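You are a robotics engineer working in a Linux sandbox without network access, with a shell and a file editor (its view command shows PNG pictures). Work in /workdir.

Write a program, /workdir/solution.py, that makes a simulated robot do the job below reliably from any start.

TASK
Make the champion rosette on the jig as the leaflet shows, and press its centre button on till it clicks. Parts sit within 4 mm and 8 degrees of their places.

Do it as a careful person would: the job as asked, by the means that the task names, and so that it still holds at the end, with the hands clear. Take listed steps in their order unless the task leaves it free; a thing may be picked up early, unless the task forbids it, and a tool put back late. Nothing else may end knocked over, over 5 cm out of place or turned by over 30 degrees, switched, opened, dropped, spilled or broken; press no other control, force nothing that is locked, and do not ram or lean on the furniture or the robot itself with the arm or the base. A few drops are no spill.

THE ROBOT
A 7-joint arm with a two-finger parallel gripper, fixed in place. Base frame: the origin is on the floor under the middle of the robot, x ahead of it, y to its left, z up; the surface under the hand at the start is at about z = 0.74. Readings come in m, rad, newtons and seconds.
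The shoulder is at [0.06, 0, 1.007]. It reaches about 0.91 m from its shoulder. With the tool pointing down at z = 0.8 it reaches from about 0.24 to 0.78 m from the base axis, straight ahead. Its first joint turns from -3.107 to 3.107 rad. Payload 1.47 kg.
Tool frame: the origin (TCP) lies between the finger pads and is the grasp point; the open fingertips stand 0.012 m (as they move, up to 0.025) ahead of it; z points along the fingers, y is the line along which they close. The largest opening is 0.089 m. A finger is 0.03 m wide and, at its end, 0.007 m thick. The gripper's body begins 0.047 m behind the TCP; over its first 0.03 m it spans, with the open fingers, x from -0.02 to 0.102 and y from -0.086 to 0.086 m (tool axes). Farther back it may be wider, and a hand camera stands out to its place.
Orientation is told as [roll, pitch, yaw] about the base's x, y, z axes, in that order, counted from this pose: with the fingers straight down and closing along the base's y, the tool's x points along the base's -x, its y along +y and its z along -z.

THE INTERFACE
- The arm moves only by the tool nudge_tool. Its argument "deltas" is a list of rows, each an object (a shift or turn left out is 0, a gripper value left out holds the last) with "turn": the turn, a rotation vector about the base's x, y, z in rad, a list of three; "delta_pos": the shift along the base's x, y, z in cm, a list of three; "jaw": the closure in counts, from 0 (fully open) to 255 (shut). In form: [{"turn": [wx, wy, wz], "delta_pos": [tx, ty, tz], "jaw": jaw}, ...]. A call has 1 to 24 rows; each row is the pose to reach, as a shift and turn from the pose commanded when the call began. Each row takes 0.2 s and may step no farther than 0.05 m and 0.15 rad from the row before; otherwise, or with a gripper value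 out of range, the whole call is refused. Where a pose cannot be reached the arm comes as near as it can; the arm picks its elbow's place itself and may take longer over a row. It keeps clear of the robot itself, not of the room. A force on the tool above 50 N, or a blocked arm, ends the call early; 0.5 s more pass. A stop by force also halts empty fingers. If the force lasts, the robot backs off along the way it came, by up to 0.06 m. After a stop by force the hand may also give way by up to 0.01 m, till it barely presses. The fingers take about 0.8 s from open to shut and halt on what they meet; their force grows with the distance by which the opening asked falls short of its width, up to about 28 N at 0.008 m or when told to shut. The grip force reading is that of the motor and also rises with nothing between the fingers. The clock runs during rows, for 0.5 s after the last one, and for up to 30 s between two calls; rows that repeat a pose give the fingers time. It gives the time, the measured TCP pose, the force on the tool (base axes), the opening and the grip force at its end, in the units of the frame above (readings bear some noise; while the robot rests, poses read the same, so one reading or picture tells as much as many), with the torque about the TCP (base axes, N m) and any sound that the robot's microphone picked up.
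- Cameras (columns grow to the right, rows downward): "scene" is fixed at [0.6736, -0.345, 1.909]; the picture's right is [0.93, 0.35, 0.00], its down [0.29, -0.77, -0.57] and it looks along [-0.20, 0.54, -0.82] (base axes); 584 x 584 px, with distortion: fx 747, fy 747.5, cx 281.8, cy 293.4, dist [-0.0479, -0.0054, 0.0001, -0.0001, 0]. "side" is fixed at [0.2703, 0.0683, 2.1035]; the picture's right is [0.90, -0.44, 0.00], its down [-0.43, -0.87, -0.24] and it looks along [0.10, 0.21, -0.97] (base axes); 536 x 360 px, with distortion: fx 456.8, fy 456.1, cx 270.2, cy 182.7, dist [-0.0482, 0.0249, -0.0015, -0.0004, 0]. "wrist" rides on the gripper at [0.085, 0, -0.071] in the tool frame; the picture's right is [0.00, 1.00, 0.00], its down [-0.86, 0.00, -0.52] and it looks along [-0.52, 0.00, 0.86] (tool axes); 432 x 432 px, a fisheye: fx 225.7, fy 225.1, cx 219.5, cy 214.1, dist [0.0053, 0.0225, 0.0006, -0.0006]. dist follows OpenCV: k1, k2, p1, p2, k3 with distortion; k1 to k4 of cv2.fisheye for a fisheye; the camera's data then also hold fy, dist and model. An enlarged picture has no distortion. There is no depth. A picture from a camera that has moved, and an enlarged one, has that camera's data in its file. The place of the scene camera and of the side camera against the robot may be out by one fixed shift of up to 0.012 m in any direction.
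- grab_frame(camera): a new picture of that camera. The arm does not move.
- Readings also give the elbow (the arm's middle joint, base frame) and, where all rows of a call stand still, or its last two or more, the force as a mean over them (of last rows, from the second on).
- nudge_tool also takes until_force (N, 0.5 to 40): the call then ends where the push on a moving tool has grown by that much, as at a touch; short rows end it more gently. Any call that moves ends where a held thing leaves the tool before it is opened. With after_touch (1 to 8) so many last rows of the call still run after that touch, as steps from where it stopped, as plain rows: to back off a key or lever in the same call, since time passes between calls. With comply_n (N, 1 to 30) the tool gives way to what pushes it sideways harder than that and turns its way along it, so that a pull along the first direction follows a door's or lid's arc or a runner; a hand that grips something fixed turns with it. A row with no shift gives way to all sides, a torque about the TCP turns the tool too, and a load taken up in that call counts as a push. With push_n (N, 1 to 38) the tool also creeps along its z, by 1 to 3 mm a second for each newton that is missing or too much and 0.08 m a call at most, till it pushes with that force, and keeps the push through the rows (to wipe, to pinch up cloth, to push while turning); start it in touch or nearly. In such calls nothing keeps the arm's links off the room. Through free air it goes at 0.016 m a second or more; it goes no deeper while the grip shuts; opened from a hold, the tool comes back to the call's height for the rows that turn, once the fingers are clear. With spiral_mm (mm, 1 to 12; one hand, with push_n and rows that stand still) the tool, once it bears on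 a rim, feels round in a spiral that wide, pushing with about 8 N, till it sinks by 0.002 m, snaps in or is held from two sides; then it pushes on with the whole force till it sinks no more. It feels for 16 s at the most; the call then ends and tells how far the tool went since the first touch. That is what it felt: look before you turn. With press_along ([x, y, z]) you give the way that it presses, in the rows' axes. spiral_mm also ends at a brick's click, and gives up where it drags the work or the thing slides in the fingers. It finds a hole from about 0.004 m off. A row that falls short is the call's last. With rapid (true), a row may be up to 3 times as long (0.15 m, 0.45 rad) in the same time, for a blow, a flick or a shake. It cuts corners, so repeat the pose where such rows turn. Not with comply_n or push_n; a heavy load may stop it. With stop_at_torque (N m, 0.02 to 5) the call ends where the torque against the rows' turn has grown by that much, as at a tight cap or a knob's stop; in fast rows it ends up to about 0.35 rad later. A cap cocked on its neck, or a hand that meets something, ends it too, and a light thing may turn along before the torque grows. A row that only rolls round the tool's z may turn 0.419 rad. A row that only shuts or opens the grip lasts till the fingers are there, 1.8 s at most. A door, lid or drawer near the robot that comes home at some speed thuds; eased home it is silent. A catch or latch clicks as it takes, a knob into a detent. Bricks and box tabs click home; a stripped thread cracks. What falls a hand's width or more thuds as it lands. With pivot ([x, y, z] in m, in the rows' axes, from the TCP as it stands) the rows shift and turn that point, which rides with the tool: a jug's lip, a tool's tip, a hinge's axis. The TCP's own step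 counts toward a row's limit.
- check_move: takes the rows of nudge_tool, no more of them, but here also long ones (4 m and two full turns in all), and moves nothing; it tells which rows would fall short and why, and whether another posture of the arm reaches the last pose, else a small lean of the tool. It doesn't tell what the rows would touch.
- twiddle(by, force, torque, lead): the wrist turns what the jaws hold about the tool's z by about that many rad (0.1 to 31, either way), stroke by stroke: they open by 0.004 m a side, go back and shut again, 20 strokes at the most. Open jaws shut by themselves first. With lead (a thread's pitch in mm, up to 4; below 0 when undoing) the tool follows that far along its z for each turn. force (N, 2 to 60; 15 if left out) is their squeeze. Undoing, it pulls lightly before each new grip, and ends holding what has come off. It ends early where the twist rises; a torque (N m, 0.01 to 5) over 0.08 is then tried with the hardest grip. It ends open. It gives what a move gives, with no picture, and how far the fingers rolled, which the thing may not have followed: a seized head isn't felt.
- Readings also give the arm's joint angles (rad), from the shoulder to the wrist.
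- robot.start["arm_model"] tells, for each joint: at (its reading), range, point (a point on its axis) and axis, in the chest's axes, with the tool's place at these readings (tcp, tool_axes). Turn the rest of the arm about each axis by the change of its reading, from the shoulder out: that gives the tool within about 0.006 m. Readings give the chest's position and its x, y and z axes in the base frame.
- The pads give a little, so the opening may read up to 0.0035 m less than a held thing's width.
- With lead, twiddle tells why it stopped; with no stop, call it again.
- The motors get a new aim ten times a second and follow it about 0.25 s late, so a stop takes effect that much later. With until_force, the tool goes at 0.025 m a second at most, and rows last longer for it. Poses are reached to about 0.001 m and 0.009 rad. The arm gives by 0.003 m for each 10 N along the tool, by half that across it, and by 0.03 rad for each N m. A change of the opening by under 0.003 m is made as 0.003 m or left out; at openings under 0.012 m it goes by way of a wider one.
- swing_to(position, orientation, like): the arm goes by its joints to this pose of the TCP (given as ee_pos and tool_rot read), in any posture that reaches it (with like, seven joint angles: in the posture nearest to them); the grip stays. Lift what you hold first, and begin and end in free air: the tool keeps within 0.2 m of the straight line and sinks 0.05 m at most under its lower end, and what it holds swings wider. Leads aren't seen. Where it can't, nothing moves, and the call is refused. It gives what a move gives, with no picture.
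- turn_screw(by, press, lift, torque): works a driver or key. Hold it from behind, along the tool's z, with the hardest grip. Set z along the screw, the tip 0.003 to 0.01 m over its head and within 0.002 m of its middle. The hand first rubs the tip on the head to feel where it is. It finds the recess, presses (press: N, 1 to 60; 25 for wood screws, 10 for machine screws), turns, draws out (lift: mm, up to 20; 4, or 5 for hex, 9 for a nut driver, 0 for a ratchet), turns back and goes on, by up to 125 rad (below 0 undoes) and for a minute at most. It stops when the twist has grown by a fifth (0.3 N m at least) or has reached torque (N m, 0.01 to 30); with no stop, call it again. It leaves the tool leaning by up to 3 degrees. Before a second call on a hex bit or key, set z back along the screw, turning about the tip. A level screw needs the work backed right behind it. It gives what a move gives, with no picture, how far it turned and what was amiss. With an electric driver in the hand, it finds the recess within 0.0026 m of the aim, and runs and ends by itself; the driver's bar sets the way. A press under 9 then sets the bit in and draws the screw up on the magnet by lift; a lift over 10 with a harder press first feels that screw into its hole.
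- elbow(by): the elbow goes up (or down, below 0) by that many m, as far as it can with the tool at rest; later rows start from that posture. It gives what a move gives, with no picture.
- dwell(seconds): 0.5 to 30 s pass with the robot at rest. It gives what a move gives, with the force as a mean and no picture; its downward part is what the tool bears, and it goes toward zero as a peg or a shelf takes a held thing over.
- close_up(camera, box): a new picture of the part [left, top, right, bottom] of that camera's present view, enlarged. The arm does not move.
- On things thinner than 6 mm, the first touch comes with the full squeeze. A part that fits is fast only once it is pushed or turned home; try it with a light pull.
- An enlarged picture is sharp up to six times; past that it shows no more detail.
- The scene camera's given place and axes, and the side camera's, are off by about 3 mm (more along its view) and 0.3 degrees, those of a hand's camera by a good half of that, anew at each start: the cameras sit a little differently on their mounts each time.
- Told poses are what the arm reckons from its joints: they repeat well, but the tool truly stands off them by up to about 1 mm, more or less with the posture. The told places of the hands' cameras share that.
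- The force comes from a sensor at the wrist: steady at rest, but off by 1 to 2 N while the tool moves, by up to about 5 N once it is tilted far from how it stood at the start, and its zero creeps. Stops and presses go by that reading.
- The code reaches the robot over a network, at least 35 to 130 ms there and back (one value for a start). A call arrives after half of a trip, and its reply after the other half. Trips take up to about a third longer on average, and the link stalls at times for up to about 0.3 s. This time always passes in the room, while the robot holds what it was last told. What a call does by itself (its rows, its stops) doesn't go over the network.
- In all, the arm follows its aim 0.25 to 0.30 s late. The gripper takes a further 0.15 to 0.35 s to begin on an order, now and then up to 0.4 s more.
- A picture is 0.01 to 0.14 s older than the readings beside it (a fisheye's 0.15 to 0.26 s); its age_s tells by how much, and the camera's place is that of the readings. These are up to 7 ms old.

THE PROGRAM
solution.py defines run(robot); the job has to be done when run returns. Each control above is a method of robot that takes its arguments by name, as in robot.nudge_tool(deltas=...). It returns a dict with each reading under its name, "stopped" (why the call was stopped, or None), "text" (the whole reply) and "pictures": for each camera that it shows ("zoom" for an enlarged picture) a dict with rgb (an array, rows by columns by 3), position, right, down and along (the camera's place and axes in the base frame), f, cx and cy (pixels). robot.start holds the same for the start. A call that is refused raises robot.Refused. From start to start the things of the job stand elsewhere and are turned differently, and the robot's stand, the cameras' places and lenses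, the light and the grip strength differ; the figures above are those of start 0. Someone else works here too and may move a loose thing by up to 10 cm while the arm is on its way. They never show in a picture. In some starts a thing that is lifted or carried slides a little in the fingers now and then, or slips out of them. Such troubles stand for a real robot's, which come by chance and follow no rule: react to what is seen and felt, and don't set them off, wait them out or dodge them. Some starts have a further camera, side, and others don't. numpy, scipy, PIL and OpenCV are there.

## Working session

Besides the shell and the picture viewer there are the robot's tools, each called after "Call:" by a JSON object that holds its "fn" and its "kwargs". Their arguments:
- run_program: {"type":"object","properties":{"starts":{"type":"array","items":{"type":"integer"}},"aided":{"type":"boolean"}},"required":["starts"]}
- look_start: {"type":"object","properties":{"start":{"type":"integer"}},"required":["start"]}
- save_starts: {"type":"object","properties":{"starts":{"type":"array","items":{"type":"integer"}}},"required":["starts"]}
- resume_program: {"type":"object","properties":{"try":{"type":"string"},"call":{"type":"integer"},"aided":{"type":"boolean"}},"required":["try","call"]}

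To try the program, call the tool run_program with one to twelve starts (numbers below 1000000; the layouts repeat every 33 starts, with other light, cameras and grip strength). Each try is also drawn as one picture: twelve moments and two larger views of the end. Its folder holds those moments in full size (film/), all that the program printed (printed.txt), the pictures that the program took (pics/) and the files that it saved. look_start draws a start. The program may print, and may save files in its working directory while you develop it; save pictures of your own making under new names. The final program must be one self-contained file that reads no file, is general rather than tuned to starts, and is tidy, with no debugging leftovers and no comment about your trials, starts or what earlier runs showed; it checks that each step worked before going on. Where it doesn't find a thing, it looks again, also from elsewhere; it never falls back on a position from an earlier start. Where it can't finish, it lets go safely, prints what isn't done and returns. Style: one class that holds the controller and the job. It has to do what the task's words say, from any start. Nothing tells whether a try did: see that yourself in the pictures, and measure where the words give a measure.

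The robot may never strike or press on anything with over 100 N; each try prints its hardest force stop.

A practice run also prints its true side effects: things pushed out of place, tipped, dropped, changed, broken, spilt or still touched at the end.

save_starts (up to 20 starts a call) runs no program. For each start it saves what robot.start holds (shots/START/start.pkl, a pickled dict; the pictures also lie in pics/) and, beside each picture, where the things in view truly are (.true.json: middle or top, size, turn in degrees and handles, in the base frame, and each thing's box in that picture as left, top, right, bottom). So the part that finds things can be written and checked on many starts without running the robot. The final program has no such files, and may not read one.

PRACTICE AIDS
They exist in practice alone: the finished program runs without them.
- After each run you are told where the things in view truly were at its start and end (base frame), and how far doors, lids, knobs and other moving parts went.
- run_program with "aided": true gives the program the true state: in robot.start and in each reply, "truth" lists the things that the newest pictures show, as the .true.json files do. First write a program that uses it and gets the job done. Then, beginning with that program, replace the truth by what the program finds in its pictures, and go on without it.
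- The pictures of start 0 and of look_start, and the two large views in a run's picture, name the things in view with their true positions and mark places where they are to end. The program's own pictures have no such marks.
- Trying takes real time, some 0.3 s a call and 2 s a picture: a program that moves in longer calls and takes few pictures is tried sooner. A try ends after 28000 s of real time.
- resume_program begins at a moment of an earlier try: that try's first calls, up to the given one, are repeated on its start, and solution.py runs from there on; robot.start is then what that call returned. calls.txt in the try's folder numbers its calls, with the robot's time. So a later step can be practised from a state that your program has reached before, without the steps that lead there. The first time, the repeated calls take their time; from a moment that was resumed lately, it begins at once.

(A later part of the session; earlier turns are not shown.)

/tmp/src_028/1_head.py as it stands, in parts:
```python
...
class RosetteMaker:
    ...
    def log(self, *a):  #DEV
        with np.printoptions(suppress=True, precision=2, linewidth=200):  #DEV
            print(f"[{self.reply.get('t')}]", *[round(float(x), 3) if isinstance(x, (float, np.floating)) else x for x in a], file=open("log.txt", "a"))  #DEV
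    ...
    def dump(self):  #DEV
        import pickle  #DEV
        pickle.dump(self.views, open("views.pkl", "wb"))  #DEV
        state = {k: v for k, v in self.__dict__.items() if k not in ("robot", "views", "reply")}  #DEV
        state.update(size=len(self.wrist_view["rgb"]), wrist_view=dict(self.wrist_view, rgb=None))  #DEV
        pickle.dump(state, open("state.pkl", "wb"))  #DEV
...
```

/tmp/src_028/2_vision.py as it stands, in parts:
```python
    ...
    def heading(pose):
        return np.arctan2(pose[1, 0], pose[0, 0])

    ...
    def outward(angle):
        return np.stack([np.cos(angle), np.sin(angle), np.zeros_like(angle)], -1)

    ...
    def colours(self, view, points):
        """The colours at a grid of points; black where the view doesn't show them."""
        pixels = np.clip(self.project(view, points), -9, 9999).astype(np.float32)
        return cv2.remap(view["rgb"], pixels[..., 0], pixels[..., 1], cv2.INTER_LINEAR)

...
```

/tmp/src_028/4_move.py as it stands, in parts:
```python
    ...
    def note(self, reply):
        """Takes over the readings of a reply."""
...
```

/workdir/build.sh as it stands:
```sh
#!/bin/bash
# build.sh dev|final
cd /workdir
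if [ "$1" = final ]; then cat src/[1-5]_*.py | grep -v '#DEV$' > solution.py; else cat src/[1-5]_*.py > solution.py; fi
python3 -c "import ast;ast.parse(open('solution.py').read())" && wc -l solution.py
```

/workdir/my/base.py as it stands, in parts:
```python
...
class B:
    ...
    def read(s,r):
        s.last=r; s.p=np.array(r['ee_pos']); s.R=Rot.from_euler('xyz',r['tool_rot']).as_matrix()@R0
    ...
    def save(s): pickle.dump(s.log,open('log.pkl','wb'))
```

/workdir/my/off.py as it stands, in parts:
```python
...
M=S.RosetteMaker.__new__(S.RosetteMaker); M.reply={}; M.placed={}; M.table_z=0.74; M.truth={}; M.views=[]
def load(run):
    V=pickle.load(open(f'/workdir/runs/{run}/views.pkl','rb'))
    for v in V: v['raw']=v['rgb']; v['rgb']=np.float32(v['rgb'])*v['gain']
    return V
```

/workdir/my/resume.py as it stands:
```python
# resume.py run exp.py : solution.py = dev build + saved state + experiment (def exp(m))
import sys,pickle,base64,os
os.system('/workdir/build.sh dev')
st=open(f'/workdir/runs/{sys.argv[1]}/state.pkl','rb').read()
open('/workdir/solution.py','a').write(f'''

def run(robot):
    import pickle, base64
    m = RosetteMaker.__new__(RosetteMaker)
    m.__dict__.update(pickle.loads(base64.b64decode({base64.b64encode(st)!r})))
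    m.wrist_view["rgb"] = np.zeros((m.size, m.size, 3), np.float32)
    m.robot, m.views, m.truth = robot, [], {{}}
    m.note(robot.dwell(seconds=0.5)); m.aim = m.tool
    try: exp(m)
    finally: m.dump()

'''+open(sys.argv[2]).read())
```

Call:
{"fn": "run_program", "kwargs": {"starts": [213,214,217,223,230,240,241,242,243,245,251,258], "aided": true}}

```text
start 213: the program ran to its end; ended at 326 s after 235 calls; force stops 0; side effects: none; picture: runs/029_start213/film.png
truly, at the start (base frame, m): backing disc middle [0.709, 0.149, 0.755], turned 38.0 degrees; red streamer middle [0.455, 0.215, 0.753], turned -83.0 degrees; yellow streamer middle [0.448, 0.27, 0.753], turned -83.0 degrees; blue streamer middle [0.461, 0.161, 0.753], turned -83.0 degrees; blue frill middle [0.646, -0.291, 0.749], turned -91.0 degrees; red frill middle [0.461, -0.274, 0.748], turned -172.0 degrees; yellow frill middle [0.517, -0.43, 0.746], turned -82.0 degrees; centre button middle [0.689, -0.453, 0.747], turned 124.0 degrees; streamer rest middle [0.449, 0.215, 0.746], turned -83.0 degrees
truly, at the end (base frame, m): red streamer middle [0.544, -0.027, 0.757], turned -109.0 degrees; yellow streamer middle [0.545, -0.074, 0.758], turned -70.0 degrees; blue streamer middle [0.541, -0.05, 0.759], turned -89.0 degrees; blue frill middle [0.61, -0.05, 0.769], turned -65.0 degrees; red frill middle [0.61, -0.049, 0.771], turned -137.0 degrees; yellow frill middle [0.61, -0.049, 0.773], turned -38.0 degrees; centre button middle [0.61, -0.049, 0.779], turned -91.0 degrees; streamer rest middle [0.449, 0.215, 0.746], turned -83.0 degrees; rosette leaflet middle [0.872, -0.17, 0.873], turned -81.0 degrees
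The rosette is finished.

start 214: the program ran to its end; ended at 314 s after 237 calls; force stops 0; side effects: none; picture: runs/029_start214/film.png
truly, at the start (base frame, m): backing disc middle [0.839, 0.24, 0.755], turned 35.0 degrees; red streamer middle [0.6, 0.311, 0.753], turned -103.0 degrees; yellow streamer middle [0.613, 0.364, 0.753], turned -103.0 degrees; blue streamer middle [0.587, 0.257, 0.753], turned -103.0 degrees; blue frill middle [0.669, -0.21, 0.749], turned -82.0 degrees; red frill middle [0.509, -0.155, 0.748], turned -43.0 degrees; yellow frill middle [0.528, -0.295, 0.746], turned -51.0 degrees; centre button middle [0.643, -0.391, 0.747], turned -126.0 degrees; streamer rest middle [0.594, 0.312, 0.746], turned -103.0 degrees
truly, at the end (base frame, m): red streamer middle [0.645, 0.074, 0.757], turned -110.0 degrees; yellow streamer middle [0.645, 0.028, 0.758], turned -71.0 degrees; blue streamer middle [0.641, 0.051, 0.759], turned -91.0 degrees; blue frill middle [0.71, 0.051, 0.769], turned -64.0 degrees; red frill middle [0.71, 0.051, 0.771], turned -23.0 degrees; yellow frill middle [0.71, 0.051, 0.773], turned -19.0 degrees; centre button middle [0.71, 0.05, 0.779], turned -91.0 degrees; streamer rest middle [0.594, 0.312, 0.746], turned -103.0 degrees
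The rosette is finished.

start 217: the program ran to its end; ended at 365 s after 273 calls; force stops 0; side effects: none; picture: runs/029_start217/film.png
truly, at the start (base frame, m): backing disc middle [0.87, 0.148, 0.755], turned 127.0 degrees; red streamer middle [0.59, 0.19, 0.753], turned -90.0 degrees; yellow streamer middle [0.59, 0.245, 0.753], turned -90.0 degrees; blue streamer middle [0.59, 0.135, 0.753], turned -90.0 degrees; blue frill middle [0.688, -0.282, 0.749], turned -146.0 degrees; red frill middle [0.739, -0.477, 0.748], turned 41.0 degrees; yellow frill middle [0.53, -0.251, 0.746], turned 50.0 degrees; centre button middle [0.492, -0.138, 0.747], turned -57.0 degrees; streamer rest middle [0.584, 0.19, 0.746], turned -90.0 degrees
truly, at the end (base frame, m): red streamer middle [0.645, -0.027, 0.757], turned -109.0 degrees; yellow streamer middle [0.645, -0.075, 0.758], turned -69.0 degrees; blue streamer middle [0.64, -0.052, 0.759], turned -88.0 degrees; blue frill middle [0.71, -0.05, 0.77], turned -128.0 degrees; red frill middle [0.71, -0.051, 0.771], turned 77.0 degrees; yellow frill middle [0.71, -0.051, 0.773], turned 77.0 degrees; centre button middle [0.709, -0.05, 0.779], turned -92.0 degrees; streamer rest middle [0.584, 0.19, 0.746], turned -90.0 degrees
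The rosette is finished.

start 223: the program ran to its end; ended at 337 s after 249 calls; force stops 0; side effects: none; picture: runs/029_start223/film.png
truly, at the start (base frame, m): backing disc middle [0.58, 0.394, 0.755], turned 30.0 degrees; red streamer middle [0.413, 0.446, 0.753], turned -98.0 degrees; yellow streamer middle [0.42, 0.5, 0.753], turned -98.0 degrees; blue streamer middle [0.405, 0.391, 0.753], turned -98.0 degrees; blue frill middle [0.647, 0.001, 0.749], turned -1.0 degrees; red frill middle [0.457, -0.009, 0.748], turned -89.0 degrees; yellow frill middle [0.448, -0.13, 0.746], turned 162.0 degrees; centre button middle [0.351, -0.014, 0.747], turned -57.0 degrees; streamer rest middle [0.407, 0.446, 0.746], turned -98.0 degrees; rosette leaflet middle [0.786, 0.309, 0.873], turned -88.0 degrees
truly, at the end (base frame, m): red streamer middle [0.495, 0.224, 0.757], turned -111.0 degrees; yellow streamer middle [0.495, 0.177, 0.758], turned -71.0 degrees; blue streamer middle [0.491, 0.2, 0.759], turned -90.0 degrees; blue frill middle [0.56, 0.2, 0.769], turned 28.0 degrees; red frill middle [0.56, 0.2, 0.771], turned -59.0 degrees; yellow frill middle [0.56, 0.2, 0.773], turned -151.0 degrees; centre button middle [0.56, 0.199, 0.779], turned -88.0 degrees; rosette leaflet middle [0.786, 0.309, 0.873], turned -88.0 degrees; streamer rest middle [0.407, 0.447, 0.746], turned -98.0 degrees
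Trying the red streamer again: stopped in row 9: the held thing left the tool; the commanded pose is now the measured one.
The rosette is finished.

start 230: the program ran to its end; ended at 337 s after 253 calls; force stops 0; side effects: none; picture: runs/029_start230/film.png
truly, at the start (base frame, m): backing disc middle [0.308, 0.308, 0.755], turned 176.0 degrees; red streamer middle [0.208, 0.572, 0.753], turned -43.0 degrees; yellow streamer middle [0.168, 0.609, 0.753], turned -43.0 degrees; blue streamer middle [0.249, 0.534, 0.753], turned -43.0 degrees; blue frill middle [0.61, 0.352, 0.749], turned -48.0 degrees; red frill middle [0.472, 0.175, 0.748], turned 78.0 degrees; yellow frill middle [0.652, 0.137, 0.746], turned 33.0 degrees; centre button middle [0.733, 0.28, 0.747], turned -156.0 degrees; streamer rest middle [0.204, 0.567, 0.746], turned -43.0 degrees
truly, at the end (base frame, m): red streamer middle [0.404, 0.437, 0.757], turned -65.0 degrees; yellow streamer middle [0.439, 0.403, 0.758], turned -24.0 degrees; blue streamer middle [0.418, 0.417, 0.759], turned -44.0 degrees; blue frill middle [0.467, 0.466, 0.769], turned -37.0 degrees; red frill middle [0.468, 0.467, 0.771], turned 99.0 degrees; yellow frill middle [0.467, 0.467, 0.773], turned 64.0 degrees; centre button middle [0.466, 0.466, 0.779], turned -46.0 degrees; streamer rest middle [0.204, 0.567, 0.746], turned -43.0 degrees
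The rosette is finished.

start 240: the program ran to its end; ended at 171 s after 123 calls; force stops 0; side effects: none; picture: runs/029_start240/film.png
truly, at the start (base frame, m): backing disc middle [0.343, 0.622, 0.755], turned 11.0 degrees; red streamer middle [0.176, 0.576, 0.753], turned -47.0 degrees; yellow streamer middle [0.139, 0.617, 0.753], turned -47.0 degrees; blue streamer middle [0.214, 0.536, 0.753], turned -47.0 degrees; blue frill middle [0.659, 0.334, 0.749], turned -45.0 degrees; red frill middle [0.471, 0.175, 0.748], turned -148.0 degrees; yellow frill middle [0.61, 0.082, 0.746], turned 74.0 degrees; centre button middle [0.756, 0.26, 0.747], turned -32.0 degrees
truly, at the end (base frame, m): backing disc middle [0.467, 0.467, 0.768], turned -8.0 degrees; red streamer middle [0.404, 0.438, 0.757], turned -65.0 degrees; yellow streamer middle [0.438, 0.405, 0.758], turned -24.0 degrees; blue streamer middle [0.418, 0.418, 0.759], turned -45.0 degrees; blue frill middle [0.659, 0.334, 0.749], turned -45.0 degrees; red frill middle [0.471, 0.175, 0.748], turned -148.0 degrees; yellow frill middle [0.61, 0.082, 0.746], turned 74.0 degrees; centre button middle [0.756, 0.26, 0.747], turned -32.0 degrees; streamer rest middle [0.172, 0.572, 0.746], turned -47.0 degrees
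Traceback (most recent call last):
  File "solution.py", line 1362, in make
    faults = self.build()
  File "solution.py", line 1353, in build
    self.align_streamers(0.4 * TAIL_SLACK)
    ~~~~~~~~~~~~~~~~~~~~^^^^^^^^^^^^^^^^^^
  File "solution.py", line 1294, in align_streamers
    errors = self.tail_errors()
  File "solution.py", line 1280, in tail_errors
    raise RuntimeError(f"the {name} is not seen to hang from the post")
RuntimeError: the yellow streamer is not seen to hang from the post
Not done: the yellow streamer is not seen to hang from the post; the blue frill is not on; the red frill is not on; the yellow frill is not on; the centre button is not on; the centre button is not pressed home.

start 241: the program ran to its end; ended at 326 s after 234 calls; force stops 0; side effects: none; picture: runs/029_start241/film.png
truly, at the start (base frame, m): backing disc middle [0.392, 0.655, 0.755], turned 23.0 degrees; red streamer middle [0.216, 0.647, 0.753], turned -59.0 degrees; yellow streamer middle [0.187, 0.694, 0.753], turned -59.0 degrees; blue streamer middle [0.245, 0.6, 0.753], turned -59.0 degrees; blue frill middle [0.646, 0.355, 0.749], turned 70.0 degrees; red frill middle [0.558, 0.227, 0.748], turned 131.0 degrees; yellow frill middle [0.595, 0.103, 0.746], turned -146.0 degrees; centre button middle [0.787, 0.214, 0.747], turned 160.0 degrees
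truly, at the end (base frame, m): red streamer middle [0.404, 0.437, 0.757], turned -65.0 degrees; yellow streamer middle [0.438, 0.404, 0.758], turned -25.0 degrees; blue streamer middle [0.419, 0.418, 0.759], turned -45.0 degrees; blue frill middle [0.467, 0.467, 0.769], turned 79.0 degrees; red frill middle [0.467, 0.467, 0.771], turned 152.0 degrees; yellow frill middle [0.467, 0.467, 0.773], turned -112.0 degrees; centre button middle [0.467, 0.466, 0.779], turned -44.0 degrees; streamer rest middle [0.211, 0.644, 0.746], turned -59.0 degrees
The rosette is finished.

start 242: the program ran to its end; ended at 321 s after 229 calls; force stops 0; side effects: none; picture: runs/029_start242/film.png
truly, at the start (base frame, m): backing disc middle [0.344, 0.615, 0.755], turned 41.0 degrees; red streamer middle [0.185, 0.54, 0.753], turned -33.0 degrees; yellow streamer middle [0.139, 0.57, 0.753], turned -33.0 degrees; blue streamer middle [0.231, 0.51, 0.753], turned -33.0 degrees; blue frill middle [0.615, 0.31, 0.749], turned -100.0 degrees; red frill middle [0.447, 0.235, 0.748], turned -168.0 degrees; yellow frill middle [0.813, 0.197, 0.746], turned 123.0 degrees; centre button middle [0.622, 0.131, 0.747], turned 149.0 degrees; streamer rest middle [0.182, 0.536, 0.746], turned -33.0 degrees
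truly, at the end (base frame, m): red streamer middle [0.488, 0.521, 0.76], turned -130.0 degrees; yellow streamer middle [0.489, 0.428, 0.759], turned -47.0 degrees; blue streamer middle [0.486, 0.432, 0.761], turned -51.0 degrees; blue frill middle [0.541, 0.475, 0.773], turned -84.0 degrees; red frill middle [0.54, 0.476, 0.775], turned -151.0 degrees; yellow frill middle [0.54, 0.475, 0.776], turned 145.0 degrees; centre button middle [0.54, 0.475, 0.782], turned -151.0 degrees; streamer rest middle [0.182, 0.536, 0.746], turned -33.0 degrees
Traceback (most recent call last):
  File "solution.py", line 1362, in make
    faults = self.build()
  File "solution.py", line 1357, in build
    return self.faults()
           ~~~~~~~~~~~^^
  File "solution.py", line 1343, in faults
    for name, error in self.align_streamers(0.6 * TAIL_SLACK).items()
                       ~~~~~~~~~~~~~~~~~~~~^^^^^^^^^^^^^^^^^^
  File "solution.py", line 1294, in align_streamers
    errors = self.tail_errors()
  File "solution.py", line 1280, in tail_errors
    raise RuntimeError(f"the {name} is not seen to hang from the post")
RuntimeError: the red streamer is not seen to hang from the post
Not done: the red streamer is not seen to hang from the post.

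start 243: the program ran to its end; ended at 341 s after 250 calls; force stops 0; side effects: none; picture: runs/029_start243/film.png
truly, at the start (base frame, m): backing disc middle [0.21, 0.535, 0.755], turned 154.0 degrees; red streamer middle [0.251, 0.708, 0.753], turned -50.0 degrees; yellow streamer middle [0.216, 0.75, 0.753], turned -50.0 degrees; blue streamer middle [0.286, 0.665, 0.753], turned -50.0 degrees; blue frill middle [0.587, 0.408, 0.749], turned -12.0 degrees; red frill middle [0.458, 0.283, 0.748], turned 28.0 degrees; yellow frill middle [0.55, 0.164, 0.746], turned 159.0 degrees; centre button middle [0.676, 0.303, 0.747], turned 32.0 degrees; streamer rest middle [0.247, 0.704, 0.746], turned -50.0 degrees
truly, at the end (base frame, m): red streamer middle [0.37, 0.471, 0.757], turned -64.0 degrees; yellow streamer middle [0.404, 0.439, 0.758], turned -24.0 degrees; blue streamer middle [0.382, 0.453, 0.759], turned -46.0 degrees; blue frill middle [0.431, 0.502, 0.769], turned -1.0 degrees; red frill middle [0.431, 0.503, 0.771], turned 38.0 degrees; yellow frill middle [0.431, 0.503, 0.773], turned -172.0 degrees; centre button middle [0.431, 0.502, 0.779], turned -44.0 degrees; rosette leaflet middle [0.657, 0.63, 0.873], turned -43.0 degrees; streamer rest middle [0.247, 0.704, 0.746], turned -50.0 degrees
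The rosette is finished.

start 245: the program ran to its end; ended at 334 s after 245 calls; force stops 0; side effects: none; picture: runs/029_start245/film.png
truly, at the start (base frame, m): backing disc middle [0.414, 0.559, 0.755], turned 144.0 degrees; red streamer middle [0.192, 0.497, 0.753], turned -29.0 degrees; yellow streamer middle [0.144, 0.523, 0.753], turned -29.0 degrees; blue streamer middle [0.241, 0.471, 0.753], turned -29.0 degrees; blue frill middle [0.646, 0.293, 0.749], turned 7.0 degrees; red frill middle [0.501, 0.122, 0.748], turned 138.0 degrees; yellow frill middle [0.635, 0.092, 0.746], turned -45.0 degrees; centre button middle [0.726, 0.196, 0.747], turned 149.0 degrees; streamer rest middle [0.19, 0.492, 0.746], turned -29.0 degrees
truly, at the end (base frame, m): red streamer middle [0.403, 0.367, 0.757], turned -65.0 degrees; yellow streamer middle [0.435, 0.334, 0.758], turned -26.0 degrees; blue streamer middle [0.416, 0.348, 0.759], turned -46.0 degrees; blue frill middle [0.466, 0.396, 0.769], turned 23.0 degrees; red frill middle [0.465, 0.397, 0.771], turned 167.0 degrees; yellow frill middle [0.465, 0.396, 0.773], turned -7.0 degrees; centre button middle [0.466, 0.396, 0.779], turned -45.0 degrees; streamer rest middle [0.19, 0.492, 0.746], turned -29.0 degrees; rosette leaflet middle [0.713, 0.549, 0.873], turned -47.0 degrees
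Trying the centre button again: the centre button is not in the fingers.
The rosette is finished.

start 251: the program ran to its end; ended at 345 s after 250 calls; force stops 0; side effects: none; picture: runs/029_start251/film.png
truly, at the start (base frame, m): backing disc middle [0.247, 0.292, 0.755], turned -178.0 degrees; red streamer middle [0.151, 0.528, 0.753], turned -57.0 degrees; yellow streamer middle [0.121, 0.574, 0.753], turned -57.0 degrees; blue streamer middle [0.181, 0.481, 0.753], turned -57.0 degrees; blue frill middle [0.609, 0.308, 0.749], turned -111.0 degrees; red frill middle [0.393, 0.157, 0.748], turned -121.0 degrees; yellow frill middle [0.559, 0.123, 0.746], turned 78.0 degrees; centre button middle [0.706, 0.068, 0.747], turned -58.0 degrees; streamer rest middle [0.146, 0.525, 0.746], turned -57.0 degrees
truly, at the end (base frame, m): red streamer middle [0.369, 0.403, 0.757], turned -66.0 degrees; yellow streamer middle [0.401, 0.369, 0.758], turned -26.0 degrees; blue streamer middle [0.382, 0.382, 0.759], turned -45.0 degrees; blue frill middle [0.431, 0.431, 0.769], turned -96.0 degrees; red frill middle [0.431, 0.431, 0.771], turned -102.0 degrees; yellow frill middle [0.431, 0.431, 0.773], turned 108.0 degrees; centre button middle [0.432, 0.431, 0.779], turned -44.0 degrees; rosette leaflet middle [0.552, 0.658, 0.873], turned -48.0 degrees; streamer rest middle [0.146, 0.525, 0.746], turned -57.0 degrees
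Trying the backing disc again: stopped in row 9: the held thing left the tool; the commanded pose is now the measured one.
The rosette is finished.

start 258: the program ran to its end; ended at 331 s after 252 calls; force stops 0; side effects: none; picture: runs/029_start258/film.png
truly, at the start (base frame, m): backing disc middle [0.359, 0.619, 0.755], turned 19.0 degrees; red streamer middle [0.249, 0.468, 0.753], turned -61.0 degrees; yellow streamer middle [0.222, 0.517, 0.753], turned -61.0 degrees; blue streamer middle [0.275, 0.42, 0.753], turned -61.0 degrees; blue frill middle [0.67, 0.278, 0.749], turned 146.0 degrees; red frill middle [0.549, 0.106, 0.748], turned 82.0 degrees; yellow frill middle [0.77, 0.161, 0.746], turned 172.0 degrees; centre button middle [0.667, 0.031, 0.747], turned 38.0 degrees; streamer rest middle [0.244, 0.465, 0.746], turned -61.0 degrees
truly, at the end (base frame, m): red streamer middle [0.474, 0.368, 0.757], turned -65.0 degrees; yellow streamer middle [0.507, 0.335, 0.758], turned -26.0 degrees; blue streamer middle [0.488, 0.348, 0.759], turned -46.0 degrees; blue frill middle [0.537, 0.397, 0.769], turned 164.0 degrees; red frill middle [0.536, 0.397, 0.771], turned 115.0 degrees; yellow frill middle [0.536, 0.397, 0.773], turned -151.0 degrees; centre button middle [0.537, 0.397, 0.779], turned -45.0 degrees; streamer rest middle [0.244, 0.465, 0.746], turned -61.0 degrees; rosette leaflet middle [0.761, 0.519, 0.873], turned -33.0 degrees
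Trying the yellow frill again: the yellow frill is not in the fingers.
The rosette is finished.
```

```bash
cd /workdir; grep TAIL runs/029_start240/log.txt; echo; awk '/centre button spotted/{f=1} f' runs/029_start242/log.txt | cut -c1-220; echo; grep -h TAIL runs/029_*/log.txt | awk '{print $3,$5,$6}' | sort -k3 -n | tail -12
```

```text
[167.7]  TAIL red streamer 0.205 0.0 -0.3
[167.7]  TAIL yellow streamer 0.017 0.0 0.1

[263.0] centre button spotted 0.751 [624.39 134.45 739.9 ]
[266.9]  near centre button [0.64 0.28 0.46 0.22 0.23 0.22] [-1.5 -3.   0. ]
[266.9]   measure centre button  {'centre': [0.622, 0.131, 0.747], 'yaw': 149.0, 'tilt': 0, 'foot_top_z': [0.74, 0.753]}
[266.9]   fit 1.0 [-0.67 -0.16 -0.01 -0.    0.    0.  ] 1.0 [-0.05 -0.01 -0.08]
[277.5]  take gap 41.6 18.6 [0.1, -0.4, 0.0] lean 0.243 turn -69.892
[277.5]   measure centre button held {'centre': [0.622, 0.131, 0.747], 'yaw': 149.0, 'tilt': 0, 'foot_top_z': [0.74, 0.754]}
[277.5]   fit 1.0 [ 0.3   0.13 -0.01 -0.01  0.   -0.  ] 1.0 [-0.01 -0.02 -0.02]
[285.0]   measure centre button held {'centre': [0.466, 0.467, 0.803], 'yaw': -45.0, 'tilt': 0, 'foot_top_z': [0.797, 0.81]}
[285.0]   fit 1.0 [-0.13 -0.53  0.01 -0.01 -0.    0.  ] 1.0 [0.01 0.02 0.03]
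[287.0]   measure centre button held {'centre': [0.467, 0.467, 0.79], 'yaw': -45.0, 'tilt': 0, 'foot_top_z': [0.784, 0.797]}
[287.0]   fit 1.0 [-0.06  0.1   0.01 -0.   -0.    0.  ] 1.0 [0.02 0.04 0.04]
[291.5]   tap centre button [-0.17  0.04 -5.4 ] [0.5, -0.4, 0.4] False [ 0.33  0.3  -0.  ]
[291.5]   measure centre button held {'centre': [0.467, 0.467, 0.781], 'yaw': -45.0, 'tilt': 0, 'foot_top_z': [0.774, 0.788]}
[291.5]   fit 1.0 [ 0.31  0.24 -0.05 -0.01 -0.01 -0.  ] 1.0 [-0.09 -0.2  -0.21]
[291.5]   STARTED centre button 0
[291.5]   lowered [ 0.11  0.25  0.55  0.21 -0.06 -0.02] [0.5, -0.4, 0.4] False
[295.1]   measure centre button  {'centre': [0.467, 0.467, 0.781], 'yaw': -45.0, 'tilt': 0, 'foot_top_z': [0.774, 0.787]}
[295.1]   fit 1.0 [ 0.17 -0.31 -0.02 -0.   -0.    0.  ] 1.0 [-0.04 -0.09 -0.15]
[295.1]  PLACE centre button [ 0.17 -0.31 -0.02 -0.   -0.    0.  ]
[303.8]   press 5 [-0.6 -0.8 -0.3] [0.2, 0.1, 3.8] None [-0.6  -0.73  0.  ]
[305.2]   press 10 [ 0.   0.2 -0.6] [-0.9, -1.4, 9.5] None [-0.26 -0.21  0.  ]
[306.6]   press 15 [ 0.   0.2 -0.8] [-0.7, -1.6, 14.8] None [-0.94 -1.34  0.  ]
[308.1]   press 20 [-0.1 -0.2 -1.3] [-0.6, -1.4, 19.4] None [-0.87 -1.33  0.  ]
[309.5] EXTRA {'heard': 'snap'}
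[309.5]   press 24 [-0.2 -0.5 -2.1] [-0.5, -2.4, 23.7] None [-0.66 -0.79  0.  ]
[310.6] EXTRA {'stopped': 'stopped in row 3: the held thing left the tool; the commanded pose is now the measured one'}
[310.6]   press 18 [ -8.1 -11.1 -31.7] [0.3, -0.9, -0.3] stopped in row 3: the held thing left the tool; the commanded pose is now the measured one [0.94 1.05 0.  ]
[315.1]   measure centre button  {'centre': [0.54, 0.475, 0.782], 'yaw': -151.0, 'tilt': 0, 'foot_top_z': [0.776, 0.789]}
[315.1]   fit 0.278 [ 4.42 -1.57  0.    0.   -0.    0.  ] 0.333 [13.72  3.55 21.77]
[315.1]   tilted 0.556 [ 19.97   3.83  31.79  -8.41 -16.39  -0.  ]
[317.4]  TAIL red streamer 0.0 0.0 -28.0

yellow 0.834 0.0
yellow 0.834 0.0
yellow 0.834 0.0
yellow 0.834 0.0
yellow 0.837 0.0
yellow 0.837 0.0
yellow 0.837 0.0
yellow 0.838 0.0
yellow 0.838 0.0
yellow 0.838 0.0
yellow 0.839 0.0
yellow 0.842 0.0
```

View /workdir/runs/029_start242/film.png

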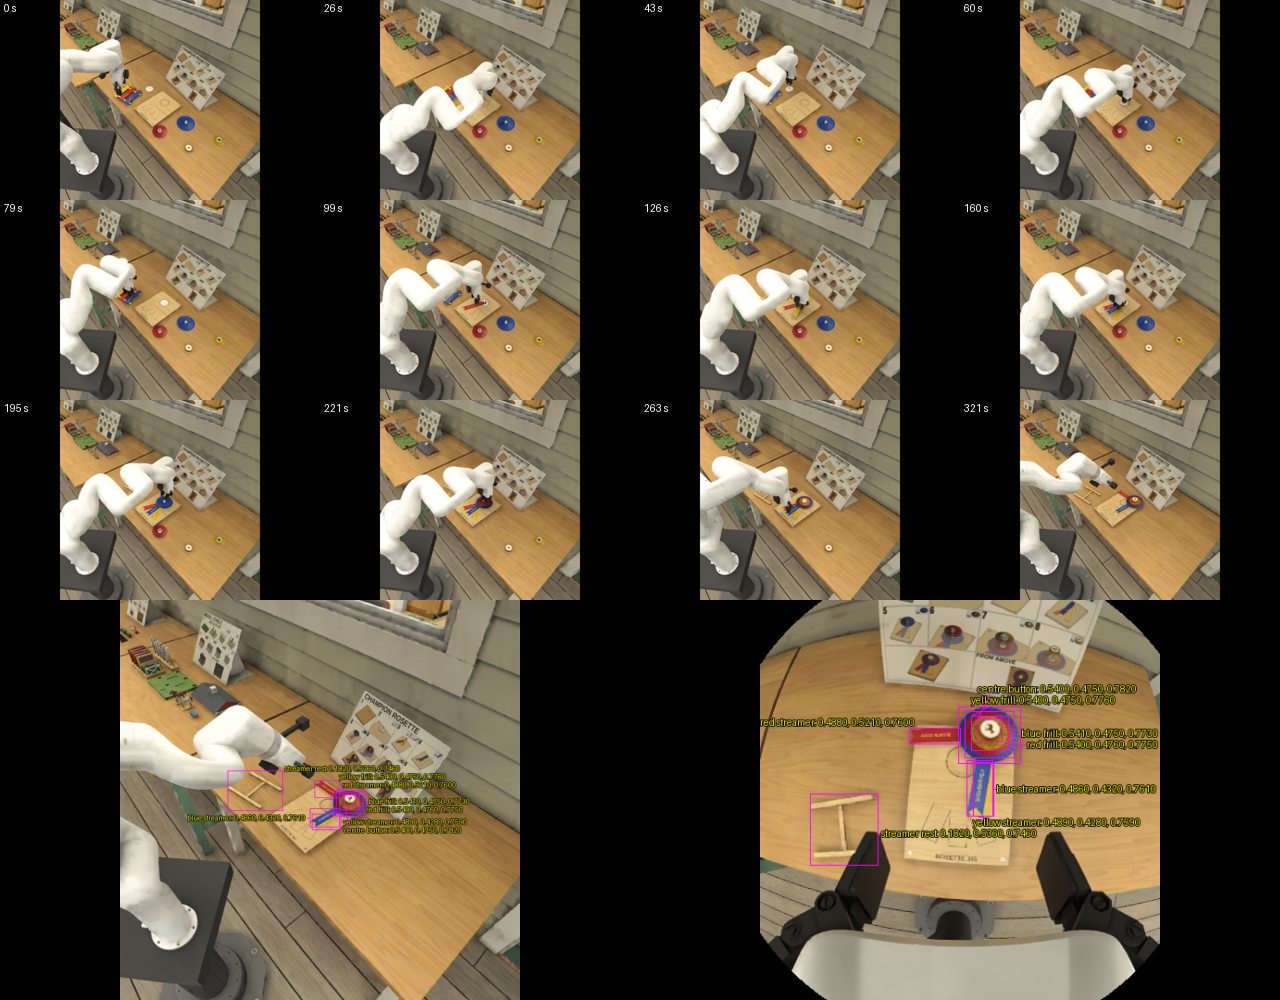

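```bash
cd /workdir && tail -16 runs/029_start242/calls.txt; grep -h "press \|heard" runs/029_start241/log.txt runs/029_start213/log.txt | cut -c1-150; cat my/off.py; python3 - <<'E'
import pickle,numpy as np
from PIL import Image
V=pickle.load(open('runs/029_start240/views.pkl','rb'))
v=V[-1]; print(v['t'],v['gain'],v['rgb'].shape)
V2=pickle.load(open('runs/029_start241/views.pkl','rb'))
w=V2[-1]; print(w['gain'])
Image.fromarray(np.hstack([v['rgb'],w['rgb']]).astype('uint8')).resize((1500,750)).save('/tmp/a.png')
E
```

```text
214 297.7 s nudge_tool
215 299.7 s nudge_tool
216 302.3 s nudge_tool
217 303.8 s nudge_tool
218 305.2 s nudge_tool
219 306.6 s nudge_tool
220 308.1 s nudge_tool
221 309.5 s nudge_tool
222 310.6 s nudge_tool
223 313.0 s nudge_tool
224 315.1 s nudge_tool
225 315.2 s close_up
226 317.4 s nudge_tool
227 317.5 s grab_frame
228 318.8 s nudge_tool
229 320.8 s nudge_tool
[302.6]   press 5 [-0.2 -0.5 -0.2] [-0.2, 0.0, 5.0] None [-0.53 -0.58  0.  ]
[304.1]   press 10 [ 0.  -0.2 -0.4] [-1.5, -0.6, 10.4] None [-0.56 -0.33  0.  ]
[305.5]   press 15 [-0.3 -0.2 -0.8] [-0.9, -1.1, 14.9] None [-0.91 -0.66  0.  ]
[306.9]   press 20 [-0.3  0.2 -1.1] [-1.9, -1.7, 20.8] None [-0.59 -0.83  0.  ]
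[308.4]   press 24 [-0.2  0.8 -1.4] [-2.8, -2.3, 24.5] None [-0.48 -1.01  0.  ]
[309.8] EXTRA {'heard': 'snap'}
[309.8]   press 28 [-1.1  0.4 -2.3] [-2.8, -1.5, 27.7] None [-0.77 -1.76  0.  ]
[311.2]   press 22 [-0.8  0.2 -2.1] [-2.0, 0.5, 21.7] None [1.46 0.3  0.  ]
[312.6]   press 16 [-0.6  0.  -1.9] [-2.1, 1.5, 16.4] None [1.29 0.83 0.  ]
[314.1]   press 10 [-0.3 -0.1 -1.7] [-2.9, 0.8, 10.6] None [1.18 1.31 0.  ]
[316.2]   press 4 [ 0.2 -1.1 -1.2] [-1.2, 0.8, 3.6] None [0.77 1.33 0.  ]
[307.2]   press 5 [-0.1  0.1 -0.2] [0.2, 0.0, 4.8] None [-0.84  0.12  0.  ]
[308.6]   press 10 [ 0.1 -0.2 -0.7] [-0.2, 0.4, 10.2] None [-1.01  0.    0.  ]
[310.0]   press 15 [ 0.  -0.1 -1. ] [-0.2, -0.3, 14.1] None [-1.18  0.36  0.  ]
[311.4] EXTRA {'heard': 'snap'}
[311.4]   press 20 [-0.3 -0.2 -2. ] [-1.4, -0.6, 20.5] None [-1.33  0.17  0.  ]
[312.8]   press 14 [-0.1 -0.2 -1.8] [-0.1, -1.4, 13.3] None [ 1.49 -0.03  0.  ]
[314.2]   press 8 [ 0.  -0.3 -1.6] [-0.1, -0.6, 7.7] None [ 1.24 -0.14  0.  ]
[315.7]   press 2 [-0.4  0.1 -1.1] [0.9, -1.4, 2.2] None [1.23 0.09 0.  ]
import sys,pickle,numpy as np,importlib
sys.path.insert(0,'/workdir')
import solution as S
np.set_printoptions(suppress=True,precision=2,linewidth=200)
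M=S.RosetteMaker.__new__(S.RosetteMaker); M.reply={}; M.placed={}; M.table_z=0.74; M.truth={}; M.views=[]
def load(run):
    V=pickle.load(open(f'/workdir/runs/{run}/views.pkl','rb'))
    for v in V: v['raw']=v['rgb']; v['rgb']=np.float32(v['rgb'])*v['gain']
    return V
167.7 [0.7129802 0.6501419 0.5901082] (432, 432, 3)
[0.8644511  0.82191783 0.77858883]
```

View /tmp/a.png

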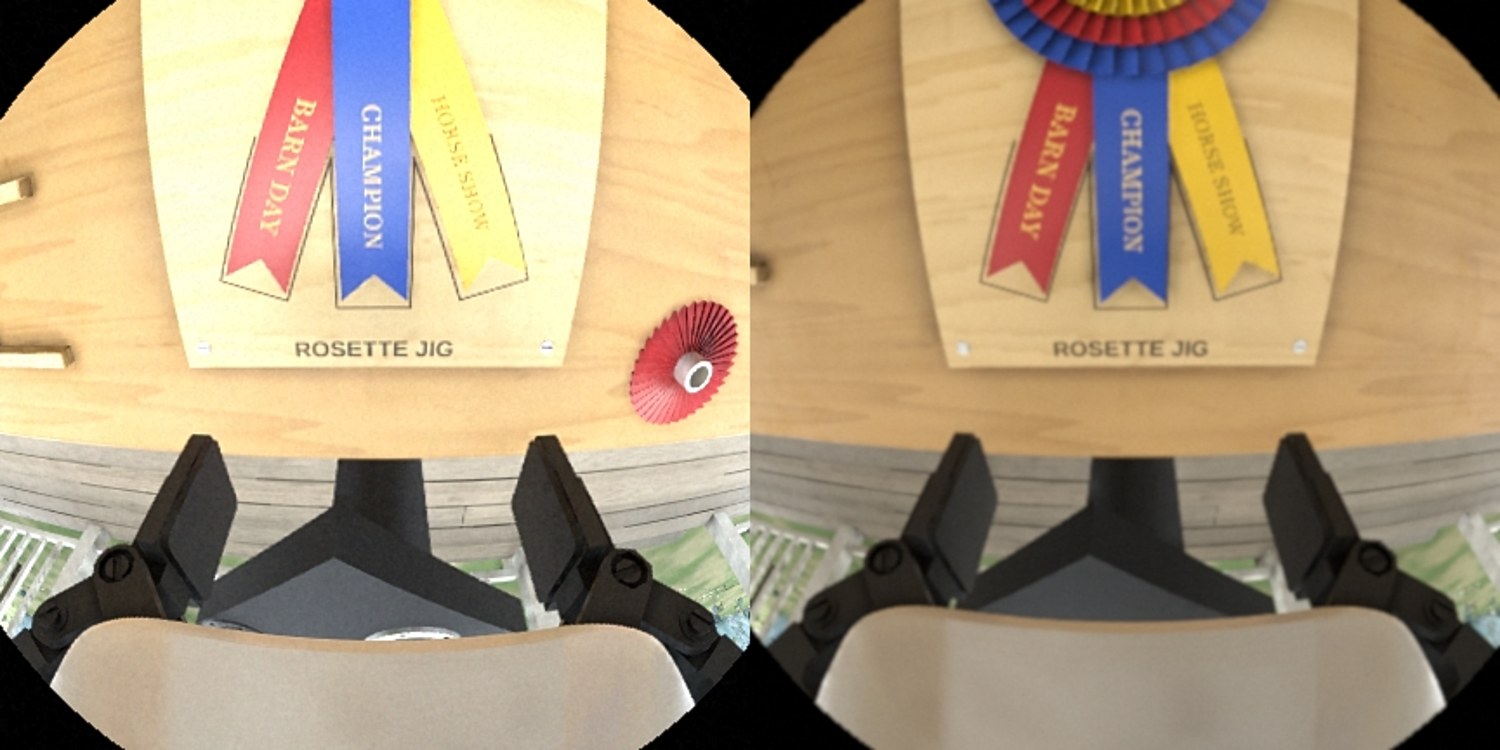

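```bash
cd /workdir; grep "spotted\| near " runs/029_start240/log.txt | cut -c1-150; cat > /tmp/tl.py <<'E'
import sys,glob,pickle,re,os
sys.path.insert(0,'/workdir/my')
from off import *
out=[]
for d in sorted(glob.glob('/workdir/runs/0[12][0-9]_start*')):
    r=os.path.basename(d)
    if not os.path.exists(d+'/log.txt') or not os.path.exists(d+'/state.pkl') or not os.path.exists(d+'/views.pkl'): continue
    ts=sorted(set(float(x) for x in re.findall(r'\[([\d.]+)\] +TAIL',open(d+'/log.txt').read())))
    if not ts: continue
    st=pickle.load(open(d+'/state.pkl','rb'))
    V=pickle.load(open(d+'/views.pkl','rb'))
    for t in sorted(set([ts[0],ts[-1]])):
        v=[v for v in V if v.get('t')==t and v.get('model')=='fisheye']
        if v: out.append((r,t,st['jig'],v[-1]))
pickle.dump(out,open('/workdir/my/tailviews.pkl','wb')); print(len(out))
E
python3 /tmp/tl.py; cat > /tmp/tl2.py <<'E'
import sys,pickle
sys.path.insert(0,'/workdir/my')
from off import *
last=None
for r,t,jig,v in pickle.load(open('/workdir/my/tailviews.pkl','rb')):
    if r.split('_')[1]==last: continue
    last=r.split('_')[1]
    v=dict(v,rgb=np.float32(v['rgb'])*v['gain'])
    h=M.heading(jig); row=[]
    for a in (-20,20,0,-34,34):
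        ang=np.radians(np.arange(a-3,a+3,.1))
        band=jig[:3,3]+.002*S.UP-np.linspace(.11,.14,15)[:,None,None]*M.outward(h+ang)
        c=np.median(M.colours(v,band).reshape(-1,3),0)+6
        row.append("%3d %.2f %.2f"%(c[0],c[1]/c[0],c[2]/c[1]))
    print(r.ljust(13),v['gain'],' | '.join(row))
E
python3 /tmp/tl2.py
```

```text
[37.3] backing disc spotted 0.995 [341.59 621.9  739.8 ]
[40.3]  near backing disc [0.9] [3. 0. 0.]
[63.8] red streamer spotted 0.885 [227.45 623.61 751.8 ]
[69.3]  near red streamer [0.82] [ 0.38 -0.25  0.  ]
[95.5] yellow streamer spotted 0.949 [189.76 663.28 751.8 ]
[101.2]  near yellow streamer [0.55 0.61 0.52 0.58 0.46] [ -0.23   2.86 -12.  ]
[129.6] blue streamer spotted 0.816 [264.38 583.4  751.8 ]
[134.6]  near blue streamer [0.8] [-1.2   0.16  0.  ]
102
013_start0    [0.85 0.82 0.8 ] 186 0.46 0.86 | 220 0.80 0.39 |  85 1.07 1.53 | 218 0.83 0.69 | 216 0.84 0.70
013_start6    [0.95 0.91 0.9 ] 202 0.53 0.88 | 222 0.81 0.47 |  99 1.07 1.35 | 229 0.83 0.71 | 213 0.84 0.72
014_start106  [0.95 0.93 0.89] 197 0.50 0.89 | 237 0.79 0.43 |  88 1.09 1.48 | 230 0.82 0.70 | 222 0.82 0.71
014_start108  [0.83 0.84 0.84] 154 0.50 0.84 | 183 0.80 0.41 |  75 1.05 1.45 | 179 0.83 0.70 | 177 0.83 0.71
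014_start109  [1.04 0.97 0.9 ] 170 0.48 0.89 | 199 0.79 0.41 |  75 1.11 1.51 | 204 0.83 0.70 | 192 0.83 0.71
014_start110  [0.94 0.92 0.89] 195 0.55 0.84 | 227 0.80 0.46 | 101 1.02 1.31 | 224 0.82 0.70 | 224 0.83 0.71
014_start112  [1.03 1.   0.95] 210 0.55 0.88 | 233 0.80 0.47 | 106 1.06 1.33 | 239 0.83 0.71 | 228 0.83 0.72
014_start113  [0.97 0.93 0.91] 186 0.50 0.89 | 225 0.80 0.44 |  82 1.11 1.51 | 221 0.82 0.71 | 219 0.83 0.72
014_start120  [0.94 0.86 0.77] 185 0.47 0.88 | 220 0.79 0.40 |  79 1.14 1.53 | 217 0.82 0.70 | 208 0.83 0.71
014_start121  [1.05 1.02 1.  ] 167 0.45 0.83 | 203 0.78 0.37 |  77 1.06 1.52 | 197 0.82 0.68 | 194 0.82 0.69
014_start122  [1.02 0.94 0.83] 197 0.52 0.91 | 229 0.80 0.47 |  92 1.10 1.41 | 227 0.83 0.71 | 225 0.83 0.72
014_start123  [1.06 0.99 0.9 ] 187 0.51 0.86 | 224 0.79 0.43 |  90 1.04 1.46 | 221 0.82 0.70 | 214 0.83 0.71
014_start124  [1.03 0.94 0.85] 181 0.50 0.88 | 210 0.79 0.44 |  85 1.07 1.46 | 218 0.82 0.71 | 202 0.83 0.72
015_start109  [1.04 0.97 0.9 ] 203 0.49 0.89 | 234 0.80 0.42 |  93 1.10 1.46 | 240 0.83 0.71 | 227 0.84 0.72
016_start122  [1.02 0.94 0.83] 181 0.53 0.89 | 214 0.80 0.47 |  84 1.12 1.43 | 209 0.83 0.71 | 209 0.83 0.72
016_start16   [0.99 0.89 0.81] 189 0.48 0.88 | 221 0.80 0.41 |  72 1.24 1.59 | 222 0.83 0.70 | 214 0.84 0.71
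016_start20   [0.84 0.81 0.78] 191 0.43 0.88 | 220 0.83 0.37 |  91 1.07 1.50 | 220 0.84 0.69 | 220 0.86 0.71
017_start116  [1.05 1.01 0.97] 193 0.58 0.88 | 217 0.80 0.50 | 104 1.04 1.30 | 218 0.83 0.72 | 211 0.83 0.73
017_start122  [1.02 0.94 0.83] 196 0.53 0.90 | 229 0.80 0.48 |  93 1.07 1.46 | 226 0.83 0.71 | 225 0.83 0.72
017_start200  [0.99 0.94 0.88] 180 0.42 0.86 | 219 0.78 0.36 |  83 1.07 1.53 | 212 0.82 0.68 | 214 0.83 0.69
017_start201  [0.99 0.92 0.82] 183 0.54 0.87 | 219 0.80 0.47 |  90 1.06 1.39 | 209 0.83 0.70 | 214 0.84 0.72
017_start202  [1.01 0.93 0.85] 190 0.44 0.87 | 232 0.79 0.37 |  85 1.10 1.53 | 224 0.82 0.69 | 225 0.83 0.70
017_start203  [0.89 0.88 0.89] 193 0.53 0.88 | 227 0.80 0.47 |  96 1.06 1.42 | 220 0.83 0.72 | 219 0.83 0.73
017_start204  [0.83 0.83 0.79] 158 0.45 0.86 | 190 0.79 0.39 |  64 1.17 1.58 | 184 0.82 0.69 | 182 0.83 0.70
017_start205  [0.87 0.77 0.64] 176 0.52 0.86 | 211 0.80 0.44 |  82 1.10 1.43 | 209 0.83 0.70 | 204 0.83 0.71
017_start206  [0.9  0.83 0.78] 175 0.47 0.89 | 211 0.79 0.42 |  76 1.13 1.51 | 208 0.82 0.70 | 204 0.83 0.71
017_start207  [0.88 0.8  0.74] 178 0.51 0.89 | 215 0.80 0.45 |  87 1.08 1.43 | 209 0.83 0.71 | 212 0.83 0.72
017_start208  [0.88 0.8  0.73] 163 0.42 0.89 | 199 0.78 0.36 |  63 1.20 1.64 | 194 0.82 0.69 | 193 0.82 0.70
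017_start209  [0.88 0.82 0.77] 186 0.54 0.89 | 219 0.80 0.48 |  90 1.08 1.41 | 215 0.83 0.72 | 214 0.83 0.73
019_start116  [1.05 1.01 0.97] 198 0.58 0.89 | 220 0.80 0.50 | 110 1.01 1.30 | 225 0.83 0.72 | 215 0.83 0.73
020_start1    [0.91 0.89 0.9 ] 198 0.81 0.69 | 218 0.79 0.39 |  71 1.22 1.54 | 180 0.46 0.91 | 212 0.83 0.70
020_start14   [0.94 0.92 0.92] 185 0.45 0.86 | 228 0.81 0.39 |  73 1.20 1.63 | 215 0.83 0.70 | 225 0.84 0.71
020_start15   [0.99 0.99 0.94] 193 0.47 0.85 | 237 0.80 0.39 |  86 1.10 1.61 | 227 0.82 0.71 | 230 0.83 0.72
020_start22   [1.13 0.97 0.86] 189 0.49 0.91 | 230 0.81 0.45 |  79 1.19 1.44 | 222 0.83 0.71 | 222 0.84 0.72
020_start27   [0.94 0.89 0.81] 201 0.47 0.85 | 245 0.80 0.39 |  79 1.26 1.60 | 236 0.83 0.69 | 240 0.83 0.70
020_start9    [0.77 0.76 0.72] 179 0.54 0.92 | 201 0.83 0.49 |  77 1.14 1.49 | 201 0.86 0.72 | 195 0.85 0.72
024_start22   [1.13 0.97 0.86] 202 0.49 0.92 | 247 0.80 0.45 |  88 1.18 1.42 | 238 0.83 0.71 | 239 0.84 0.72
025_start116  [1.05 1.01 0.97] 203 0.57 0.90 | 227 0.80 0.50 | 107 1.04 1.33 | 229 0.83 0.72 | 221 0.83 0.73
025_start4    [0.97 0.89 0.78] 180 0.46 0.87 | 218 0.79 0.40 |  78 1.13 1.48 | 212 0.82 0.69 | 209 0.82 0.70
025_start9    [0.77 0.76 0.72] 177 0.55 0.89 | 198 0.83 0.49 |  83 1.11 1.40 | 198 0.86 0.72 | 192 0.85 0.72
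026_start1    [0.91 0.89 0.9 ] 173 0.45 0.90 | 213 0.79 0.39 |  72 1.16 1.60 | 205 0.82 0.69 | 206 0.83 0.70
027_start7    [0.98 0.87 0.76] 166 0.47 0.90 | 197 0.79 0.42 |  66 1.21 1.54 | 195 0.82 0.69 | 192 0.83 0.71
029_start213  [0.94 0.97 0.99] 197 0.49 0.88 | 237 0.81 0.42 |  93 1.09 1.52 | 227 0.84 0.71 | 234 0.84 0.72
029_start214  [0.84 0.84 0.8 ] 172 0.42 0.88 | 199 0.79 0.36 |  74 1.12 1.56 | 204 0.83 0.69 | 193 0.83 0.70
029_start217  [0.97 0.88 0.8 ] 192 0.44 0.87 | 233 0.80 0.37 |  86 1.13 1.53 | 226 0.83 0.69 | 228 0.84 0.70
029_start223  [0.92 0.87 0.87] 177 0.52 0.82 | 203 0.79 0.42 |  87 1.04 1.43 | 210 0.82 0.70 | 196 0.83 0.71
029_start230  [1.4  1.17 0.99] 190 0.58 0.93 | 227 0.86 0.50 |  87 1.20 1.47 | 221 0.89 0.74 | 221 0.89 0.75
029_start240  [0.71 0.65 0.59] 186 0.61 0.87 | 187 0.91 0.59 | 104 1.04 1.29 | 187 0.91 0.80 | 187 0.91 0.79
029_start241  [0.86 0.82 0.78] 172 0.46 0.82 | 206 0.78 0.37 |  83 1.06 1.47 | 204 0.82 0.69 | 203 0.82 0.70
029_start242  [1.01 0.99 1.  ] 199 0.52 0.88 | 227 0.80 0.45 |  93 1.09 1.40 | 231 0.83 0.71 | 222 0.83 0.72
029_start243  [0.94 0.88 0.77] 171 0.49 0.85 | 203 0.79 0.42 |  78 1.10 1.44 | 202 0.82 0.69 | 196 0.83 0.70
029_start245  [1.09 1.02 0.97] 187 0.55 0.88 | 218 0.80 0.47 |  93 1.06 1.36 | 216 0.83 0.72 | 215 0.83 0.72
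029_start251  [0.92 0.92 0.88] 178 0.46 0.85 | 216 0.79 0.39 |  82 1.07 1.54 | 208 0.82 0.69 | 210 0.83 0.71
029_start258  [0.9  0.87 0.84] 173 0.48 0.86 | 214 0.80 0.41 |  81 1.09 1.53 | 202 0.83 0.71 | 210 0.84 0.71
```

```bash
cd /workdir && cat > /tmp/exp2.py <<'E'
def exp(m):
    for i in range(4):
        print(m.reply['t'], np.round(m.tool[:3,3]*1e3,1), m.reply['wrist_force'], m.reply['moment'], m.gap, m.reply['grasp_force'], m.reply.get('stopped'))
        if i in (0,3):
            r=m.robot.grab_frame(camera='wrist')
            print([(t['name'],t.get('centre'),t.get('tilt')) for t in r['truth'] if 'button' in t['name'] or 'frill' in t['name']])
        m.note(m.robot.dwell(seconds=1))
E
python3 my/resume.py 029_start242 /tmp/exp2.py; cat my/tcoarse.py; ls shots | wc -l
```

```text
1381 solution.py
import pickle,numpy as np,time,sys
ns={}; exec(open('src/1_head.py').read()+open('src/2_vision.py').read(),ns)
M=ns['RosetteMaker']; m=M.__new__(M); T=pickle.load(open('my/truth.pkl','rb')); J={}
for i in range(33):
    s=pickle.load(open(f'shots/{i}/start.pkl','rb')); t0=time.time()
    for c in sys.argv[1:]:
        v=m.view_of(s['pictures'][c]); v['rgb']=v['rgb']*m.wood_gain(v)
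        sc,j=m.spot_jig(v)
        if c=='scene': m.jig=j
        ls,l=m.spot_leaflet(v); rel=np.linalg.inv(m.jig)@l
        if c=='scene': J[i]=(j,l)
        o=f'{i} {c[:2]} jig {sc:.2f} r{np.hypot(j[0,3]-.06,j[1,3]):.3f} {np.degrees(m.heading(j)):.0f} leaf {ls:.2f} {rel[0,3]:.3f} {rel[1,3]:.2f} {np.degrees(m.heading(rel)):.0f} |'
        for n in ns['PARTS']:
            sc,p=m.spot_part(v,n,m.jig[:3,3],.65); cen=m.apply(p,[-.069,0,0] if 'str' in n else [0,0,0])
            e=np.linalg.norm(cen[:2]-T[i][n]['centre'][:2])*1e3
            o+=f' {sc:.2f}/{e:.0f}'+('!' if e>25 else '')
            if 'str' in n and abs(m.wrap(m.heading(p)-np.radians(T[i][n]['yaw']+90)))>.1: o+='FLIP'
        print(o,round(time.time()-t0,1))
pickle.dump(J,open('my/jigs.pkl','wb'))
33
```

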